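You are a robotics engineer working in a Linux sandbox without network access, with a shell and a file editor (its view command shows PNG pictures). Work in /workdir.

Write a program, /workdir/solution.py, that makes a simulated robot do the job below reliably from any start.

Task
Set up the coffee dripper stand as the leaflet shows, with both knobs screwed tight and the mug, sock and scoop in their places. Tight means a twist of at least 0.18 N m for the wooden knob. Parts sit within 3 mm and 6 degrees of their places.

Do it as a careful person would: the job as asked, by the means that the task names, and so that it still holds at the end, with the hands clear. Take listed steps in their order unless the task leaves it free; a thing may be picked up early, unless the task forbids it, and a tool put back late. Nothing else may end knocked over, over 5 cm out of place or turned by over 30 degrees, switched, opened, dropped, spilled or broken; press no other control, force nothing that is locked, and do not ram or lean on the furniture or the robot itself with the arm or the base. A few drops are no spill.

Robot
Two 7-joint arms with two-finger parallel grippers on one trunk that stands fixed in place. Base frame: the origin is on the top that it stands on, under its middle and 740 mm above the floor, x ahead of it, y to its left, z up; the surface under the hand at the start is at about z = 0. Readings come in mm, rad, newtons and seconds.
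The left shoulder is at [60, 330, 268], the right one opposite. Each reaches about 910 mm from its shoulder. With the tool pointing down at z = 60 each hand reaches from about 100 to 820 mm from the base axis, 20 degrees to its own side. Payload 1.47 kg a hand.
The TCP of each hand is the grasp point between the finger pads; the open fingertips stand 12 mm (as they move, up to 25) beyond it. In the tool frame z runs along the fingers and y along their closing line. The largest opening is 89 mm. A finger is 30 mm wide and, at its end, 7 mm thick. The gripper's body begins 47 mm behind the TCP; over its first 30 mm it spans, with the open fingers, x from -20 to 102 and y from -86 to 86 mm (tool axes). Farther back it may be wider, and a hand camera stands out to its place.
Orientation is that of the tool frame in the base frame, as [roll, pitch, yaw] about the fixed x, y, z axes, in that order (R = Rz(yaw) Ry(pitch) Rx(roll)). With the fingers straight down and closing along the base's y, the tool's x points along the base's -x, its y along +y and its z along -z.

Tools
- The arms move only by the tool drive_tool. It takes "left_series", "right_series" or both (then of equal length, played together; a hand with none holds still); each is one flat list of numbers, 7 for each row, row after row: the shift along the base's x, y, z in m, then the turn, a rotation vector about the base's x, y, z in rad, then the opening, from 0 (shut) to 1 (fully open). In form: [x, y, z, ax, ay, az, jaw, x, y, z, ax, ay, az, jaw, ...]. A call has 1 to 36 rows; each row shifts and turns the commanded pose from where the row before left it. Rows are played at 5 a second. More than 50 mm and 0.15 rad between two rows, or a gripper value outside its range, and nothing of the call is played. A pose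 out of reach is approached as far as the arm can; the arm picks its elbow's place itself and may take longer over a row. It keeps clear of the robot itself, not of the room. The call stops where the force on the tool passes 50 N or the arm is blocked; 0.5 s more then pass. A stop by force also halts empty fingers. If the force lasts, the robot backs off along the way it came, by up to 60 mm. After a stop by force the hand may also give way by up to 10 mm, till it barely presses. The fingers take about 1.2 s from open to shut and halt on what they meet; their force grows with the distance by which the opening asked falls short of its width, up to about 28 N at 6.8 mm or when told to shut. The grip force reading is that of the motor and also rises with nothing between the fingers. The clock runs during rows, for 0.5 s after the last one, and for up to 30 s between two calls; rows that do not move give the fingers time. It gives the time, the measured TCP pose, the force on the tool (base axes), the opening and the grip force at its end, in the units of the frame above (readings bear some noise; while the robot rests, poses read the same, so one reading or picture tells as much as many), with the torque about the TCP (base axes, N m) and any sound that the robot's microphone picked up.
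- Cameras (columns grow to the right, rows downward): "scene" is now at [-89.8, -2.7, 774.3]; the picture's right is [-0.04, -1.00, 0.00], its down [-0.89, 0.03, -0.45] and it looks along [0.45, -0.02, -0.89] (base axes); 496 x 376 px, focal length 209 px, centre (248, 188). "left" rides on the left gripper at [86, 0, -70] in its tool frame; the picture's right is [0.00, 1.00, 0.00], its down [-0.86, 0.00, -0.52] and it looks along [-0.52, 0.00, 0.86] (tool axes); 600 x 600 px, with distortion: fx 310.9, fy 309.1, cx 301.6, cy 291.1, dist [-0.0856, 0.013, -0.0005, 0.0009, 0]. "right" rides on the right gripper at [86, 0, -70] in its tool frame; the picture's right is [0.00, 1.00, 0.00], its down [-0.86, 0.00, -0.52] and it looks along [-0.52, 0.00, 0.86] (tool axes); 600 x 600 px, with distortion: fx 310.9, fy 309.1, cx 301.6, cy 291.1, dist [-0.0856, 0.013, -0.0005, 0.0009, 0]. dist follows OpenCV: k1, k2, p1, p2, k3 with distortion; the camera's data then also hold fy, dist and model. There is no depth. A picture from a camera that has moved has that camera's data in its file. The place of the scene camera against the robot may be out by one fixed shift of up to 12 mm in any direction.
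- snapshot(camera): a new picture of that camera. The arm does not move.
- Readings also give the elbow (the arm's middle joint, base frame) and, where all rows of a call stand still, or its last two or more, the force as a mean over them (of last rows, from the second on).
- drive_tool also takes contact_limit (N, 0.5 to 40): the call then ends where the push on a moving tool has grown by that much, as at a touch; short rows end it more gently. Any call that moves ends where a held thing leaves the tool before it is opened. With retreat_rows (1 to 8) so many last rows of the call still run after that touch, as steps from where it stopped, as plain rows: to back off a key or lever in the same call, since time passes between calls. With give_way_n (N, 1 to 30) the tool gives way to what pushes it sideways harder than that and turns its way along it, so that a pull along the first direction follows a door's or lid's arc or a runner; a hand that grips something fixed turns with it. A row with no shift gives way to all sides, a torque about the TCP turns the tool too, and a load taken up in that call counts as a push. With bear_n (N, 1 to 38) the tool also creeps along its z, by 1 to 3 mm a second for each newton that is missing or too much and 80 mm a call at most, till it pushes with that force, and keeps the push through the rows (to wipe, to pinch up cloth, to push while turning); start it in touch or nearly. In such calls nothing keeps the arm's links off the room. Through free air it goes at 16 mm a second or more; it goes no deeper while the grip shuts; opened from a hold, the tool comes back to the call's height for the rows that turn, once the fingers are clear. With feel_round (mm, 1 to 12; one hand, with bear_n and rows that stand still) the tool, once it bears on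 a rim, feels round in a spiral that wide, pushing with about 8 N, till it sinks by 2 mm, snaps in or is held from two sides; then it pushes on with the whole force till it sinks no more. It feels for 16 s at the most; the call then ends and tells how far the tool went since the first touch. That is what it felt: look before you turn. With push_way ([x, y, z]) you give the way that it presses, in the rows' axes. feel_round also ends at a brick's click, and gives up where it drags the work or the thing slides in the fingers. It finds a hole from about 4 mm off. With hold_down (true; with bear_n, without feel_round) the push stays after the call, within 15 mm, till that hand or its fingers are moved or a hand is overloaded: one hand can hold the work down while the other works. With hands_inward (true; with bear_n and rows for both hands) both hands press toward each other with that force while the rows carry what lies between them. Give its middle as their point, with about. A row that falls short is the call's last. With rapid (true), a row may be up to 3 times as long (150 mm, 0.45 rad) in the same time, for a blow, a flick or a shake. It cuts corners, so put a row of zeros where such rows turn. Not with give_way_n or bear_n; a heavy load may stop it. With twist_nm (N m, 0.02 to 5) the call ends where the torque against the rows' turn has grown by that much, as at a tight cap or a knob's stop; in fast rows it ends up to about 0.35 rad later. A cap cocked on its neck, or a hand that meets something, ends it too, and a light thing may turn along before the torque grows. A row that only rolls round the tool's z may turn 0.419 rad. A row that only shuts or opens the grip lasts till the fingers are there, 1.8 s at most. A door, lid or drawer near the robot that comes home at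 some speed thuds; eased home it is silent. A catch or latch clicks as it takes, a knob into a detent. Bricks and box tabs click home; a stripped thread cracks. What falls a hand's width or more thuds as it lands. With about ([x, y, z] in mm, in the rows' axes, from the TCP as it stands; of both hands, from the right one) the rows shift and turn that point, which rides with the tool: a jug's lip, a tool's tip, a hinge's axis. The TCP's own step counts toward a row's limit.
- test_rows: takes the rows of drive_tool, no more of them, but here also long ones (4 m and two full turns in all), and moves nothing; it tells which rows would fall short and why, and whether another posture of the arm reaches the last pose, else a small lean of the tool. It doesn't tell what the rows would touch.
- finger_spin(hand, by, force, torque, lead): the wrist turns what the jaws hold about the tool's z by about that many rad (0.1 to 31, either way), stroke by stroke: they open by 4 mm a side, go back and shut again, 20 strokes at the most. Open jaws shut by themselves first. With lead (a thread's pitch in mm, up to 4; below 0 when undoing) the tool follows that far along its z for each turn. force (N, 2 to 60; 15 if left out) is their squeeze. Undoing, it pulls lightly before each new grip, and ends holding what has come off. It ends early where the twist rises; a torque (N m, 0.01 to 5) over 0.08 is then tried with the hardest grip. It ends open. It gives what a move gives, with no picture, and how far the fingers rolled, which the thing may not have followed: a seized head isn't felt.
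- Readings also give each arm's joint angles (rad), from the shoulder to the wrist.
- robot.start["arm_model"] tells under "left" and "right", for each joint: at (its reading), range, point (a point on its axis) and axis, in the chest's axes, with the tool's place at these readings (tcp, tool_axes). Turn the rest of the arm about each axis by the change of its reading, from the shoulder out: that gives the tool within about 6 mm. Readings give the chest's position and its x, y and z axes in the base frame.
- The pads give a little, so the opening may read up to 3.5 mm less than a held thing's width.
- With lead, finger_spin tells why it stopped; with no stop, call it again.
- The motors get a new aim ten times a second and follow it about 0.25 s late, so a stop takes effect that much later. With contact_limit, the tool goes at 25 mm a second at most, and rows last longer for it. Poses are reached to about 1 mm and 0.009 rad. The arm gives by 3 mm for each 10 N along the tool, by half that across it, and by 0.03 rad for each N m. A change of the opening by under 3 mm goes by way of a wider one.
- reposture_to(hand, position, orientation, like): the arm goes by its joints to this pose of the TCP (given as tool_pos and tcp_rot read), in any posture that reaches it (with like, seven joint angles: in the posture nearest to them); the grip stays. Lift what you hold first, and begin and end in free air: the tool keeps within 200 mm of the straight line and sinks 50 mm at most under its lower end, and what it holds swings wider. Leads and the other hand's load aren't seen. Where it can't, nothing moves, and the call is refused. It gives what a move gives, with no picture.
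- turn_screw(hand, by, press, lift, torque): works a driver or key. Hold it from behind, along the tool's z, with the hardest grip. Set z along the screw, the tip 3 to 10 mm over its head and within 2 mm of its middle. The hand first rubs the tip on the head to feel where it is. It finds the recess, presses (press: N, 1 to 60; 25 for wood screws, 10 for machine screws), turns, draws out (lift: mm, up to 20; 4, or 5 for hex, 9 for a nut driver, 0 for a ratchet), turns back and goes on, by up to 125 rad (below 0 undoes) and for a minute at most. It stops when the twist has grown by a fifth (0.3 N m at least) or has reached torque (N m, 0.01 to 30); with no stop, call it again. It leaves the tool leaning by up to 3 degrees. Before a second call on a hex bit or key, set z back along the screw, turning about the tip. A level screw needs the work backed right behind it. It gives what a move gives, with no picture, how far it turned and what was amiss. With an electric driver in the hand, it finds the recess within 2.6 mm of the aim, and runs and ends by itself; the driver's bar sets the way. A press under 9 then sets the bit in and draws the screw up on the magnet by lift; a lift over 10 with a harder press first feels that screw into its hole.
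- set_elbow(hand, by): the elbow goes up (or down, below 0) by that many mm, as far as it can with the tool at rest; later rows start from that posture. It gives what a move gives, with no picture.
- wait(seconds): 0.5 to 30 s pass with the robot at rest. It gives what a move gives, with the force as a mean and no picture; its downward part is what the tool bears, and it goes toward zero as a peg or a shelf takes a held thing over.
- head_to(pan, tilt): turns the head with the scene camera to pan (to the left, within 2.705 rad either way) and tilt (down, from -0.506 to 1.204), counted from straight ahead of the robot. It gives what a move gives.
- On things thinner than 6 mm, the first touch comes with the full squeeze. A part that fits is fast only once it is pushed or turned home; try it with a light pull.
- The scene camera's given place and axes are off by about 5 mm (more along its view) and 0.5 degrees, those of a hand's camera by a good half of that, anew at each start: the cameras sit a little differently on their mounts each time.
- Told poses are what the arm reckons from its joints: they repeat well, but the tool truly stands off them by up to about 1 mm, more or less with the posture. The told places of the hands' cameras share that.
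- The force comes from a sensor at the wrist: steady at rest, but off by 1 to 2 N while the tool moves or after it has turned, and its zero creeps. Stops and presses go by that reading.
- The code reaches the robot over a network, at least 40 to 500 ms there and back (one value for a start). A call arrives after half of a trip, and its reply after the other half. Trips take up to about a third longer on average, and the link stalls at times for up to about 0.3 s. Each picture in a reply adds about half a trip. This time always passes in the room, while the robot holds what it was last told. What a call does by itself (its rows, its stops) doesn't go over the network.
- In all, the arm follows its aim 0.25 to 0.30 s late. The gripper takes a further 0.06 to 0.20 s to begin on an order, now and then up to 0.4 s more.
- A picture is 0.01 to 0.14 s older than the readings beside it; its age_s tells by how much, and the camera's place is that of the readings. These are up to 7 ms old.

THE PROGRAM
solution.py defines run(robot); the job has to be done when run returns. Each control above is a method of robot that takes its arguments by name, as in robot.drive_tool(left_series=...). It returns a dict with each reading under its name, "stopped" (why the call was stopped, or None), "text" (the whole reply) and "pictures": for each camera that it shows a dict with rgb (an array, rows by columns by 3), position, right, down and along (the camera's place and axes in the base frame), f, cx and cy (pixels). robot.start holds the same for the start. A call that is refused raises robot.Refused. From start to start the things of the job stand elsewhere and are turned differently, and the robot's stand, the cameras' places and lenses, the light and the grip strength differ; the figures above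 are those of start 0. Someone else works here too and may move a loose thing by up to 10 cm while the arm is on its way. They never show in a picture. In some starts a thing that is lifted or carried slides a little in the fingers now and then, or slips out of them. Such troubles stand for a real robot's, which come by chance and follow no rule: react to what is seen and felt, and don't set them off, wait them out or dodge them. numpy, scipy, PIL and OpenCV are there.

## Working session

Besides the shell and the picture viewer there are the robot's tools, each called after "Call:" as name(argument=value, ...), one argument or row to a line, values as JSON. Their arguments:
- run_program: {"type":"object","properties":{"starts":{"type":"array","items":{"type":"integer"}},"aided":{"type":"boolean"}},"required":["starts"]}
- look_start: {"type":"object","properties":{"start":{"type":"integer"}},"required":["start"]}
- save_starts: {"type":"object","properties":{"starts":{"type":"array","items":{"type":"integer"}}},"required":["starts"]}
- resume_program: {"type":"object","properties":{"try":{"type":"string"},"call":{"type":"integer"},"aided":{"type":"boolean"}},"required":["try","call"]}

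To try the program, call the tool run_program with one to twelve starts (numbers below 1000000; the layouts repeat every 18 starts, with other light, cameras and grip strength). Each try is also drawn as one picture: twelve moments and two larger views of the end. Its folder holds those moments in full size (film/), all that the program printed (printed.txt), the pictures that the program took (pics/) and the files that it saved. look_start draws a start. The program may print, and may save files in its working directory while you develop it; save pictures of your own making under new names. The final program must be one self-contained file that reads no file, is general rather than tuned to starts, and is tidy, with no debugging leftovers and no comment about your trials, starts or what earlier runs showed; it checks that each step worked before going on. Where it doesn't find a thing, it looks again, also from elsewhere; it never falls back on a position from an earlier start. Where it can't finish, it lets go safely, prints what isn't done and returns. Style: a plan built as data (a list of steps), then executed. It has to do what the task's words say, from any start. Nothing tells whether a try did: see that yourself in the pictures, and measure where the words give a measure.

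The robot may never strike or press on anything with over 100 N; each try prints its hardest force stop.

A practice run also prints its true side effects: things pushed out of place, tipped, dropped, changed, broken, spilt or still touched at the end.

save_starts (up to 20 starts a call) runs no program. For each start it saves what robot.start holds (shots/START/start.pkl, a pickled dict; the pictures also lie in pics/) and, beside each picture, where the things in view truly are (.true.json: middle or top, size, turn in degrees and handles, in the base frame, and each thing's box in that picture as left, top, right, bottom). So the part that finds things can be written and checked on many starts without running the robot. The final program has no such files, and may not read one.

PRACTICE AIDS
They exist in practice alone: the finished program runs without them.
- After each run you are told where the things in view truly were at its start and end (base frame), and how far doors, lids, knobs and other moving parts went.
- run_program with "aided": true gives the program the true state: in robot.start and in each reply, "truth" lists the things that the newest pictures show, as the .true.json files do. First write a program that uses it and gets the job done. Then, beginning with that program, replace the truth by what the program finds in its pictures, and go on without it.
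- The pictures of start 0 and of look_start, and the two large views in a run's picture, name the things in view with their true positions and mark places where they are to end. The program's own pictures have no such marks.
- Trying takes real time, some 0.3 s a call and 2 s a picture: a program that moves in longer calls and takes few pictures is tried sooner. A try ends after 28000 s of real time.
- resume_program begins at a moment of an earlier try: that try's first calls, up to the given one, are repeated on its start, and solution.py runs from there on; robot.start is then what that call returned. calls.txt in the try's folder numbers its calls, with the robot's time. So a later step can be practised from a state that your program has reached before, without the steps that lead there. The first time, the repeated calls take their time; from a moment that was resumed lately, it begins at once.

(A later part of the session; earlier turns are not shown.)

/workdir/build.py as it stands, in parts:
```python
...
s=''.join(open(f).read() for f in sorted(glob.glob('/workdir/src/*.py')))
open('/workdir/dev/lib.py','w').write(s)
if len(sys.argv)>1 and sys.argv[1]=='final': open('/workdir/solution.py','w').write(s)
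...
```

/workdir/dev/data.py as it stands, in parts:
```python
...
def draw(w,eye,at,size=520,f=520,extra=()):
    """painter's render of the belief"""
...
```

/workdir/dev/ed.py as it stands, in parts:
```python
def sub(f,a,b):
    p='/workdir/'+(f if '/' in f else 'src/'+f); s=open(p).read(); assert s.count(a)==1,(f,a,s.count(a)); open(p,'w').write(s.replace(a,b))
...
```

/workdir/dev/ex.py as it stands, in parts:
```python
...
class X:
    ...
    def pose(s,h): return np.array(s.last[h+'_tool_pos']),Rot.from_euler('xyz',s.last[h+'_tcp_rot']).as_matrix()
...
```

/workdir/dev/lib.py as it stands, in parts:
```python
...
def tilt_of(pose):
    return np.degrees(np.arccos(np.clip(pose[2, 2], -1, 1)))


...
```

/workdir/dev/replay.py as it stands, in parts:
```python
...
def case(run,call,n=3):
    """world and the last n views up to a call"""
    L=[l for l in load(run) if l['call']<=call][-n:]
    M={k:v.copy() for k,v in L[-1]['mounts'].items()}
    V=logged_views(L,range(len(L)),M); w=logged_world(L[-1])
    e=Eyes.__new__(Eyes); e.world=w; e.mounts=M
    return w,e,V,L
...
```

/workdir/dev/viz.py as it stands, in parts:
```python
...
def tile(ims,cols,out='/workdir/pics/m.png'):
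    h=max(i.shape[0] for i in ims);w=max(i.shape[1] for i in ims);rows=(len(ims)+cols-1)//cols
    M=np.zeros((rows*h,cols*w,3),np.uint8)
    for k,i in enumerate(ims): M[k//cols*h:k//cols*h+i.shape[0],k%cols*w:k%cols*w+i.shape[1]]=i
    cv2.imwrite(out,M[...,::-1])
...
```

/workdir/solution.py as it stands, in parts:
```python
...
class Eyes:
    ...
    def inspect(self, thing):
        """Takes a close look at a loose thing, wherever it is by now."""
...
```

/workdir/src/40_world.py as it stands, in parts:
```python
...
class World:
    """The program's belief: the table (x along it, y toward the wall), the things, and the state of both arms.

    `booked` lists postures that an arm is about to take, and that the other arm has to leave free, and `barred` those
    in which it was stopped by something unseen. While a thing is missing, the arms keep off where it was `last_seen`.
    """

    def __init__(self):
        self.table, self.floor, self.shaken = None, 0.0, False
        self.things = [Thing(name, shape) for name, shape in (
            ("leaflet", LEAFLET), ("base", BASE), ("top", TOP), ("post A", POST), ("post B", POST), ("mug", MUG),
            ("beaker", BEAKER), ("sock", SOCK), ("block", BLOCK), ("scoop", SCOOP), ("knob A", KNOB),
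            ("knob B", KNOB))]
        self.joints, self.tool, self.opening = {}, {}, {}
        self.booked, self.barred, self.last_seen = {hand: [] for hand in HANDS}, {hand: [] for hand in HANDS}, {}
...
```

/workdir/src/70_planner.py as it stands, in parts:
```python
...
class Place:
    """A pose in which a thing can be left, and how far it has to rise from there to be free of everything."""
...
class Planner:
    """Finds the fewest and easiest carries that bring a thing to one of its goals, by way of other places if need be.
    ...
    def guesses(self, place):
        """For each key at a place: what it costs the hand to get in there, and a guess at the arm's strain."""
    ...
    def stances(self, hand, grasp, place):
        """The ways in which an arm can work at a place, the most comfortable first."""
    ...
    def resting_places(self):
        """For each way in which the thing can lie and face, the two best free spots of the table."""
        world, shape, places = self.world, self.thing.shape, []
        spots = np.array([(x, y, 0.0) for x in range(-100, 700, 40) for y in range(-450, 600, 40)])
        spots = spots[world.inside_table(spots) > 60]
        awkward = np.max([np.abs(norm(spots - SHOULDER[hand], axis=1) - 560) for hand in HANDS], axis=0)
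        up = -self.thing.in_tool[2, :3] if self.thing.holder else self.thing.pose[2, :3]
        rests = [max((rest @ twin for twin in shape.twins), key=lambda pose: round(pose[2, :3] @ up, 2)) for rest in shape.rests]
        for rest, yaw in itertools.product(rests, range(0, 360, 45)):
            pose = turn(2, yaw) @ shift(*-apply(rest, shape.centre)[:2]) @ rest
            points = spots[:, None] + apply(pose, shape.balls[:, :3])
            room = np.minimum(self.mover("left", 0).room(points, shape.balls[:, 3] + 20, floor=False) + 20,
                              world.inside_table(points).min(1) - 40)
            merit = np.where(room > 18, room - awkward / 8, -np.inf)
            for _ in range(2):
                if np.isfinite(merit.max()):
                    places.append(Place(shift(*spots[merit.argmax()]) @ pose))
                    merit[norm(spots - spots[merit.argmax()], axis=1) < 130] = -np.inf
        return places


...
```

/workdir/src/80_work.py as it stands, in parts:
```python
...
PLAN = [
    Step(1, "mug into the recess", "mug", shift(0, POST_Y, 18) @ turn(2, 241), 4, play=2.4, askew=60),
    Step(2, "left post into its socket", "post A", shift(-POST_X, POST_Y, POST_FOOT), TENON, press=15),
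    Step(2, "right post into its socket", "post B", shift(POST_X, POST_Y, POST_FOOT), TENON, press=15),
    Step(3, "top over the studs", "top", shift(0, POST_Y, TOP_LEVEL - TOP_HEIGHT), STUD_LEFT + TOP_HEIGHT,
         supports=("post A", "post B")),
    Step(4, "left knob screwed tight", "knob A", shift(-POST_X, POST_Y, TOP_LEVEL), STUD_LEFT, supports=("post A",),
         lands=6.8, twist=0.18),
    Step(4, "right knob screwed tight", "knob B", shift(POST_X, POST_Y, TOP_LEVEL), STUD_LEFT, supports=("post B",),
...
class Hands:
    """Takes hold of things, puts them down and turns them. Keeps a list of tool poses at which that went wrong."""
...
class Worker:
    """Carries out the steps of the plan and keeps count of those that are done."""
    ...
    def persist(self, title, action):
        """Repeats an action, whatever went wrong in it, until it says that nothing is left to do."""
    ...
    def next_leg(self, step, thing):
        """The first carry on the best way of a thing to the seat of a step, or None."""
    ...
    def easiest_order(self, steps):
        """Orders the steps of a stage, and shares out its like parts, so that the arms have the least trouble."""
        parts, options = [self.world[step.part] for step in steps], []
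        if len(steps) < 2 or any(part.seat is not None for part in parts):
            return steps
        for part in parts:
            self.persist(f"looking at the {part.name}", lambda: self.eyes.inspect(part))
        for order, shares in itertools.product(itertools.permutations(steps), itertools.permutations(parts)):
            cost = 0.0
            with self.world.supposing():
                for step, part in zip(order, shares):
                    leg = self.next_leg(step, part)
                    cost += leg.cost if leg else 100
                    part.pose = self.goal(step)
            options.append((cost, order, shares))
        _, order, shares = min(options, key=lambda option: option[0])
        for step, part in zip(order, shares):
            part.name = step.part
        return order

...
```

```bash
cd /workdir; cat > /tmp/t7.py <<'E'
import sys,time; sys.path.insert(0,'/workdir/dev')
from replay import *
import warnings; warnings.simplefilter('ignore')
def worker(run,call):
    w,e,V,L=case(run,call,1); wk=Worker.__new__(Worker); wk.world=w; wk.eyes=e; wk.hands=Hands.__new__(Hands); wk.hands.world=w; wk.hands.shunned=[]
    return wk,w
for run,c in (('033_start214',420),('033_start214',432),('033_start212',436)):
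    wk,w=worker(run,c); th=w['knob B']; st=PLAN[5]; s=''; print(th.centre,tilt_of(th.pose))
    for _ in range(5):
        leg=wk.next_leg(st,th)
        if leg is None: s+='X'; break
        s+='%s%.0f'%(leg.hand[0],np.degrees(np.arccos(-leg.grasp.pose[2,2])))
        if leg.end.final: s+='!'; break
        th.pose=leg.end.pose; s+='>t%.0f '%tilt_of(th.pose)
    print(s)
P=Planner(w,th); pl=Place(th.pose); sq,strain=P.guesses(pl)
for (h,g),a,b in zip(P.keys,sq,strain):
    if np.isfinite(a): print(h,round(np.degrees(np.arccos(-g.pose[2,2]))),a,b,len(list(P.stances(h,g,pl))))
tile([draw(w,(0,100,1200),(0,100,0),600,600)],1)
E
cd dev; export OMP_NUM_THREADS=1 OPENBLAS_NUM_THREADS=1; python3 /tmp/t7.py | head -4; cd ..; python3 - <<'E'
import sys; sys.path.insert(0,'/workdir/dev')
from ed import *
sub('70_planner.py','''        rests = [max((rest @ twin for twin in shape.twins), key=lambda pose: round(pose[2, :3] @ up, 2)) for rest in shape.rests]
''','''        rests = [rest @ max(shape.twins, key=lambda twin: (rest @ twin)[2, :3] @ up + 0.1 * (twin is shape.twins[0]))
                 for rest in shape.rests]
''')
s=open('/workdir/src/80_work.py').read().replace('lands=6.8','lands=7.0'); open('/workdir/src/80_work.py','w').write(s)
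E
python3 build.py lib; cd dev; python3 /tmp/t7.py
```

```text
[420.79 -10.68  12.57] 179.61087770422716
X
[498.27  17.3   12.59] 179.61117377105737
X
[420.79 -10.68  12.57] 179.61087770422716
l140>t90 l40!
[498.27  17.3   12.59] 179.61117377105737
l140>t90 l40!
[-127.76   71.13   14.64] 91.07944747465021
X
```

```bash
cd /workdir; cat src/10_geometry.py | sed -n 1,152p; sed -n 1,100p src/20_arm.py
```

```text
"""Sets up the coffee dripper stand as its leaflet shows.

Lengths are in mm, angles in rad unless a name or a helper says degrees. A pose is a 4 x 4 matrix in the base frame.
"""
import itertools
from contextlib import contextmanager, suppress
from dataclasses import dataclass, replace

import cv2
import numpy as np
from scipy import ndimage
from scipy.spatial import ConvexHull
from scipy.spatial.distance import cdist
from scipy.spatial.transform import Rotation

X, Y, Z = np.eye(3)
inverse = np.linalg.inv
norm = np.linalg.norm


class Trouble(Exception):
    """An action did not work out; the step it belongs to may try again."""


class Refusal(Trouble):
    """The robot did not accept a call, and nothing moved."""


class Blocked(Trouble):
    """No free way was found for an arm."""


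class Lost(Trouble):
    """A thing was looked for everywhere, in vain."""


# ------------------------------------------------------------------------------------------------------- geometry

def unit(v):
    return v / np.maximum(norm(v, axis=-1, keepdims=True), 1e-9)


def axis_rotation(axis, angle):
    """Rotation matrices about the coordinate axis 0, 1 or 2, for one angle or an array of them."""
    i, j = (axis + 1) % 3, (axis + 2) % 3
    out = np.zeros(np.shape(angle) + (3, 3))
    out[..., axis, axis] = 1
    out[..., i, i] = out[..., j, j] = np.cos(angle)
    out[..., j, i] = np.sin(angle)
    out[..., i, j] = -out[..., j, i]
    return out


def make_pose(position=(0, 0, 0), rotation=np.eye(3)):
    pose = np.eye(4)
    pose[:3, :3], pose[:3, 3] = rotation, position
    return pose


def shift(x=0.0, y=0.0, z=0.0):
    return make_pose((x, y, z))


def turn(axis, degrees):
    return make_pose(rotation=axis_rotation(axis, np.radians(degrees)))


def raised(pose, height):
    return shift(z=height) @ pose


def apply(pose, points):
    return np.asarray(points, float) @ pose[:3, :3].T + pose[:3, 3]


def rotation_vector(rotation):
    return Rotation.from_matrix(rotation).as_rotvec()


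def roll_pitch_yaw(pose):
    yaw = np.arctan2(pose[1, 0], pose[0, 0])
    rest = axis_rotation(2, -yaw) @ pose[:3, :3]
    return [float(angle) for angle in (np.arctan2(-rest[1, 2], rest[1, 1]), np.arctan2(-rest[2, 0], rest[0, 0]), yaw)]


def from_twist(twist):
    return make_pose(twist[:3], Rotation.from_rotvec(twist[3:]).as_matrix())


def to_twist(pose):
    return np.r_[pose[:3, 3], rotation_vector(pose[:3, :3])]


def difference(start, end):
    """Shift and rotation vector, in base axes, that lead from one pose to another."""
    return np.r_[end[:3, 3] - start[:3, 3], rotation_vector(end[:3, :3] @ start[:3, :3].T)]


def gap(a, b):
    """Distance in mm and angle in degrees between two poses."""
    d = difference(a, b)
    return norm(d[:3]), np.degrees(norm(d[3:]))


def between(start, end, fraction):
    d = difference(start, end) * fraction
    return make_pose(start[:3, 3] + d[:3], Rotation.from_rotvec(d[3:]).as_matrix() @ start[:3, :3])


def shifting(start, end):
    """Poses in short steps along the straight way from one pose to another."""
    return [between(start, end, share) for share in np.linspace(0, 1, int(gap(start, end)[0] / 12) + 2)[1:]]


def turning(pose, degrees):
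    """Poses in short steps of a turn about a pose's own z."""
    return [pose @ turn(2, angle) for angle in np.linspace(0, degrees, int(abs(degrees) / 5.5) + 2)[1:]]


def heading(vector):
    return np.degrees(np.arctan2(vector[1], vector[0]))


def direction(degrees, elevation=0.0):
    a, e = np.radians(degrees), np.radians(elevation)
    return np.array([np.cos(a) * np.cos(e), np.sin(a) * np.cos(e), np.sin(e)])


def wrap(degrees):
    return (degrees + 180) % 360 - 180


def tilt_of(pose):
    return np.degrees(np.arccos(np.clip(pose[2, 2], -1, 1)))


def evenly_spread(count):
    """Points in the unit cube, in an order that keeps any first few of them evenly spread."""
    return (0.5 + np.outer(np.arange(count), (0.8191725, 0.6710436, 0.5497005))) % 1


def on_table(x, y, yaw=0.0):
    return shift(x, y) @ turn(2, yaw)


def pointing_down(yaw, lean=0.0):
    """Tool orientation with the camera on the side `yaw`; `lean` swings the fingers toward that side (degrees)."""
    return turn(2, yaw) @ turn(0, 180) @ turn(1, lean)


# --------------------------------------------------------------------------------------------------------- shapes



# ---------------------------------------------------------------------------------------------------- the robot

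HANDS = ("left", "right")
OTHER = {"left": "right", "right": "left"}
SIDE = {"left": -1.0, "right": 1.0}
SHOULDER = {"left": np.array([60, 330, 268.0]), "right": np.array([60, -330, 268.0])}
UPPER_ARM, FOREARM, WRIST_TO_TCP = np.array([[52.5, 0, 293], [-77.5, 0, 342.5], [-76, 0, 246.8]])
TOOL_FLIP = np.diag([-1.0, -1.0, 1.0])
JOINT_LOW = np.array([-3.054, -2.024, -3.054, -0.052, -3.054, -1.658, -3.054])
JOINT_HIGH = np.array([3.054, 2.059, 3.054, 3.159, 3.054, 3.106, 3.054])
FULL_OPENING = 88.8
CAMERA_IN_TOOL = shift(86, 0, -70) @ turn(1, -31.2) @ turn(2, 90)

# Balls (x, y, z, radius) that cover the right arm, link by link: (joint that carries them, its origin, balls).
LINK_BALLS = (
    (1, "shoulder", [(0, 86, -25, 52), (0, 86, 35, 52), (0, 86, 100, 52), (0, 20, 118, 52), (0, 0, 180, 50),
                     (0, 0, 240, 50)]),
    (2, "shoulder", [(15, 15, 293, 56), (52, 35, 293, 50), (52, -40, 293, 50)]),
    (3, "elbow", [(0, -70, 0, 50), (-38, -72, 35, 46), (-77, -70, 75, 52), (-77, 0, 68, 52), (-77, 0, 130, 50),
                  (-77, 0, 185, 50)]),
    (4, "wrist", [(0, -20, -115, 50), (0, -55, -65, 42), (0, -58, 0, 46)]),
    (5, "wrist", [(0, 0, 0, 48), (-76, 0, -12, 48), (-76, 0, 38, 48)]),
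)
LINK_COUNT = sum(len(balls) for _, _, balls in LINK_BALLS)
UPPER_COUNT, OUTER_START = 6, 15

TRUNK = [rod((0, 0, 80), (-175, 0, 850), 21), box((-132, 82), (-28, 28), (0, 100)),
         lathe([(54, 0), (54, 55)], shift(-12)), box((-230, -40), (-90, 90), (680, 900))]
FEET = [shift(*SHOULDER[hand][:2]) for hand in HANDS]
COLUMNS = [piece for foot in FEET for piece in (lathe([(53, 0), (53, 322)], foot, 16), lathe([(65, 0), (65, 12)], foot, 16),
                                                box((-115, 0), (-30, 30), (0, 48), foot))]
# The robot itself keeps this far from the columns that carry its arms.
BERTHS = [piece for foot in FEET for piece in (lathe([(79, 0), (79, 335)], foot, 16), box((-145, 0), (-62, 62), (0, 85), foot))]


def joint_signs(hand):
    return np.where(np.arange(7) % 2, 1.0, SIDE[hand])


def arm_frames(hand, joints):
    """Link orientations and the shoulder, elbow, wrist and TCP points, for one posture or an array of them."""
    joints = np.asarray(joints) * joint_signs(hand)
    links = list(itertools.accumulate((axis_rotation(1 if j % 2 else 2, joints[..., j]) for j in range(7)), np.matmul))
    elbow = SHOULDER[hand] + links[2] @ UPPER_ARM
    wrist = elbow + links[3] @ FOREARM
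    return links, {"shoulder": SHOULDER[hand], "elbow": elbow, "wrist": wrist, "tcp": wrist + links[5] @ WRIST_TO_TCP}


def tool_pose(hand, joints):
    links, points = arm_frames(hand, joints)
    return make_pose(points["tcp"], links[6] @ TOOL_FLIP)


def postures(hand, pose, samples=160):
    """Joint angles that reach a pose, sampled over the last joint."""
    last = np.linspace(JOINT_LOW[6], JOINT_HIGH[6], samples)
    wrist_frame = pose[:3, :3] @ TOOL_FLIP @ axis_rotation(2, -last)
    reach = pose[:3, 3] - wrist_frame @ WRIST_TO_TCP - SHOULDER[hand]
    toward, bend_axis = unit(reach), wrist_frame[:, :, 1]
    a, b = norm(UPPER_ARM), norm(FOREARM)
    cos_elbow = ((reach ** 2).sum(1) - a * a - b * b) / (2 * a * b)
    elbow = np.arccos(np.clip(cos_elbow, -1, 1)) + np.arctan2(*UPPER_ARM[::2]) - np.arctan2(*FOREARM[::2])
    folded = UPPER_ARM + axis_rotation(1, elbow) @ FOREARM
    offset = np.arctan2(folded[:, 0], folded[:, 2])
    along = (toward * bend_axis).sum(1)
    across = bend_axis - along[:, None] * toward
    cosine = -along / np.tan(elbow - offset) / np.maximum(norm(across, axis=1), 1e-9)
    valid = (np.abs(cosine) < 1) & (np.abs(cos_elbow) < 0.995)
    across, sine = unit(across), np.sqrt(np.clip(1 - cosine ** 2, 0, 1))
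    found = []
    for sign in (1, -1):
        t = cosine[:, None] * across + sign * sine[:, None] * np.cross(toward, across)
        upper = np.stack([t, np.cross(toward, t), toward], -1) @ axis_rotation(1, -offset)
        wrist = np.swapaxes(upper @ axis_rotation(1, elbow), 1, 2) @ wrist_frame
        for flip in (1, -1):
            joints = np.stack([np.arctan2(flip * upper[:, 1, 2], flip * upper[:, 0, 2]),
                               flip * np.arccos(np.clip(upper[:, 2, 2], -1, 1)),
                               np.arctan2(flip * upper[:, 2, 1], -flip * upper[:, 2, 0]), elbow,
                               np.arctan2(-wrist[:, 0, 1], wrist[:, 1, 1]),
                               np.arctan2(-wrist[:, 2, 0], wrist[:, 2, 2]), last], 1) * joint_signs(hand)
            found.append(joints[valid & (limit_margin(joints) > 0.04)])
    return np.concatenate(found)


def limit_margin(joints):
    return np.minimum(joints - JOINT_LOW, JOINT_HIGH - joints).min(-1)


def swivel(hand, joints):
    """How far the elbow is turned away from its highest place."""
    points = arm_frames(hand, joints)[1]
    toward, elbow = unit(points["wrist"] - SHOULDER[hand]), points["elbow"] - SHOULDER[hand]
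    side = unit(np.cross(Z, toward))
    return np.arctan2((elbow * side).sum(-1), (elbow * np.cross(toward, side)).sum(-1))


def follow(hand, joints, poses):
    """The postures that drive_tool passes on its way through the poses; None where the arm cannot follow."""
```

```bash
cd /workdir; grep -h CAUGHT runs/0[23]*/trace.txt | grep False | sed 's/[][,]/ /g' | awk '{printf "%.1f ", -$8-$5}'; echo; python3 - <<'E'
import sys; sys.path.insert(0,'/workdir/dev')
from ed import *
sub('40_world.py','''the arms keep off where it was `last_seen`.
''','''the arms keep off where it was `last_seen`.
    The stand counts as `shaken` from a fall of anything until it has been looked over.
''')
sub('80_work.py','''            self.persist(f"looking at the {part.name}", lambda: self.eyes.inspect(part))
''','''            self.persist(f"looking at the {part.name}", lambda: self.eyes.inspect(part))
        if any(part.pose is None for part in parts):
            return steps
''')
E
python3 build.py final; awk 'length>128{print FILENAME": "FNR": "length}' solution.py; python3 - <<'E'
import re,collections
s=open('/workdir/solution.py').read()
c=collections.Counter(re.findall(r'[A-Za-z_]\w*',s))
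names=set(re.findall(r'^\s*(?:def|class) (\w+)',s,re.M))|set(re.findall(r'\b[A-Z][A-Z_]{2,}\b',s))
print([n for n in names if c[n]<2]); print(len(s.split('\n')), max(map(len,s.split('\n'))))
print(re.findall(r'.*#.*',s))
E
```

```text
0.0 0.1 -0.1 -0.2 0.4 0.3 0.2 -0.5 0.0 -0.5 0.2 0.6 0.4 -0.1 0.2 0.4 0.1 -0.1 0.2 0.0 0.1 0.2 -0.1 0.1 0.0 0.2 0.0 -0.2 -0.3 0.4 0.3 -0.3 0.1 -0.1 0.1 0.3 0.0 0.1 -0.3 0.7 0.0 -0.1 0.1 0.0 0.0 0.0 -0.1 0.4 0.3 -0.1 -0.1 0.6 -0.4 0.2 -0.1 -0.2 -0.1 0.3 0.4 -0.5 0.1 0.1 0.1 0.0 -0.3 0.3 0.0 0.7 -0.3 0.4 0.3 0.1 0.2 -0.2 0.5 0.2 -0.3 -0.1 0.1 -0.2 0.1 0.0 0.0 0.4 0.2 0.3 -0.1 0.1 0.0 -0.4 0.7 -0.1 -0.2 -0.2 0.5 -0.1 0.0 0.7 -0.4 0.5 -0.1 0.0 0.2 -0.1 0.2 -0.1 -0.1 0.1 -0.3 0.2 0.1 -0.4 -1.0 0.2 0.0 0.1 -0.2 0.4 -0.5 0.1 0.3 0.1 0.1 -0.5 0.4 -0.2 -0.5 -0.2 -0.6 0.4 -0.2 0.7 -0.2 0.1 0.0 -0.3 0.2 -0.4 0.6 0.1 0.4 -0.7 0.3 0.2 -0.1 -0.3 0.1 0.3 -0.2 -0.1 -0.5 0.1 0.1 -0.3 0.4 -0.3 0.3 -0.8 0.1 0.4 -0.5 0.2 0.2 0.1 0.1 0.4 0.4 -0.3 -0.2 0.3 0.3 0.0 -0.2 0.2 0.5 -0.8 0.0 0.2 -0.6 0.3 0.0 
solution.py: 1633: 130
solution.py: 2028: 130
['MORPH_CLOSE', 'to_twist', 'MORPH_OPEN', 'run', 'INTER_LINEAR', '__getitem__', 'on_table']
2765 130
['# ------------------------------------------------------------------------------------------------------- geometry', '# --------------------------------------------------------------------------------------------------------- shapes', '# ---------------------------------------------------------------------------------------------------- the robot', '# Balls (x, y, z, radius) that cover the right arm, link by link: (joint that carries them, its origin, balls).', '# The robot itself keeps this far from the columns that carry its arms.', '# -----------------------------------------------------------------------------------------------------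 the things', '# ------------------------------------------------------------------------------------- what is where, and room to move', '# ------------------------------------------------------------------------------------------------- moving the robot', '# ------------------------------------------------------------------------------------------------------- pictures', '# For each tone that tells a colour: where the colour begins, is full, starts to fade and ends.', '# -------------------------------------------------------------------------------------------------- finding things', '# ------------------------------------------------------------------------------------------- measuring by the edges', '# ---------------------------------------------------------------------------------------------------------- looking', '# ------------------------------------------------------------------------------------- choosing how to carry a thing', '# ---------------------------------------------------------------------------------------------------------- the job']
```

```bash
cd /workdir; ls; wc -l src/* solution.py; grep -n "def has_caught" -A40 src/80_work.py
```

```text
build.py
dev
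k0.py
lay.py
mont.py
pics
runs
shots
solution.py
src
start0
   228 src/10_geometry.py
   175 src/20_arm.py
   244 src/30_parts.py
   286 src/40_world.py
   233 src/50_body.py
   133 src/60_views.py
   182 src/62_search.py
   186 src/64_fit.py
   289 src/66_eyes.py
   226 src/70_planner.py
   582 src/80_work.py
  2764 solution.py
  5528 total
217:    def has_caught(self, hand, weight):
218-        """Whether a knob has caught its thread: lifted a little, it then carries its post, and is lowered again."""
219-        self.body.glide(hand, raised(self.world.tool[hand], 4))
220-        if self.body.weigh(hand) < weight + 0.75:
221-            return False
222-        self.body.glide(hand, raised(self.world.tool[hand], -9), step=LIGHTLY, contact_limit=2 * TOUCH)
223-        return True
224-
225-    def free_tools(self, thing, hand, grasp, stroke):
226-        """The tool's poses for as much of a thing's stroke as the arm is free to make from where it is."""
227-        tools = [pose @ inverse(thing.pose) @ self.world.tool[hand] for pose in stroke]
228-        mover = Mover(self.world, hand, grasp.opening, thing, seating=True)
229-        return tools[:len(mover.free_way(self.world.joints[hand], tools))]
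230-
231-    def adjust(self, thing, target):
232-        """Without lifting a thing, shifts it to a pose and turns it toward that pose as far as one stroke gets."""
233-        before = thing.pose
234-        angle = heading((inverse(target) @ before)[:3, 0])
235-        stroke = shifting(before, target @ turn(2, angle)) + turning(target @ turn(2, angle), -angle)
236-        hand, grasp = self.planner(thing).turning_key(stroke)
237-        with self.fingers_round(thing, hand, grasp, stroke):
238-            self.grip(thing, hand, grasp)
239-            in_tool = inverse(self.world.tool[hand]) @ thing.pose
240-            tools = self.free_tools(thing, hand, grasp, [thing.pose @ inverse(before) @ pose for pose in stroke])
241-            jammed = self.body.glide(hand, *tools, step=6, contact_limit=JAMMED)
242-            self.world.put(thing, self.world.tool[hand] @ in_tool)
243-            if jammed or len(tools) < 2:
244-                raise Trouble(f"the {thing.name} cannot be moved that way")
245-
246-    def shove(self, thing):
247-        """Shifts a thing that the fingers cannot get round over the table, toward where it has more room."""
248-        body = self.body
249-        for stroke, pushes, drags in self.planner(thing).shoves():
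250-            with suppress(Trouble):
251-                hand, push = Planner(self.world, thing, self.shunned, pushes).turning_key(stroke)
252-                with self.fingers_round(thing, hand, push, stroke):
253-                    tools = self.free_tools(thing, hand, push, stroke)
254-                    if drags:
255-                        body.play(hand, [np.zeros(6)] * 6, bear_n=DRAG)
256-                        body.glide(hand, *[raised(tool, -4) for tool in tools], step=6, bear_n=DRAG)
257-                    else:
```

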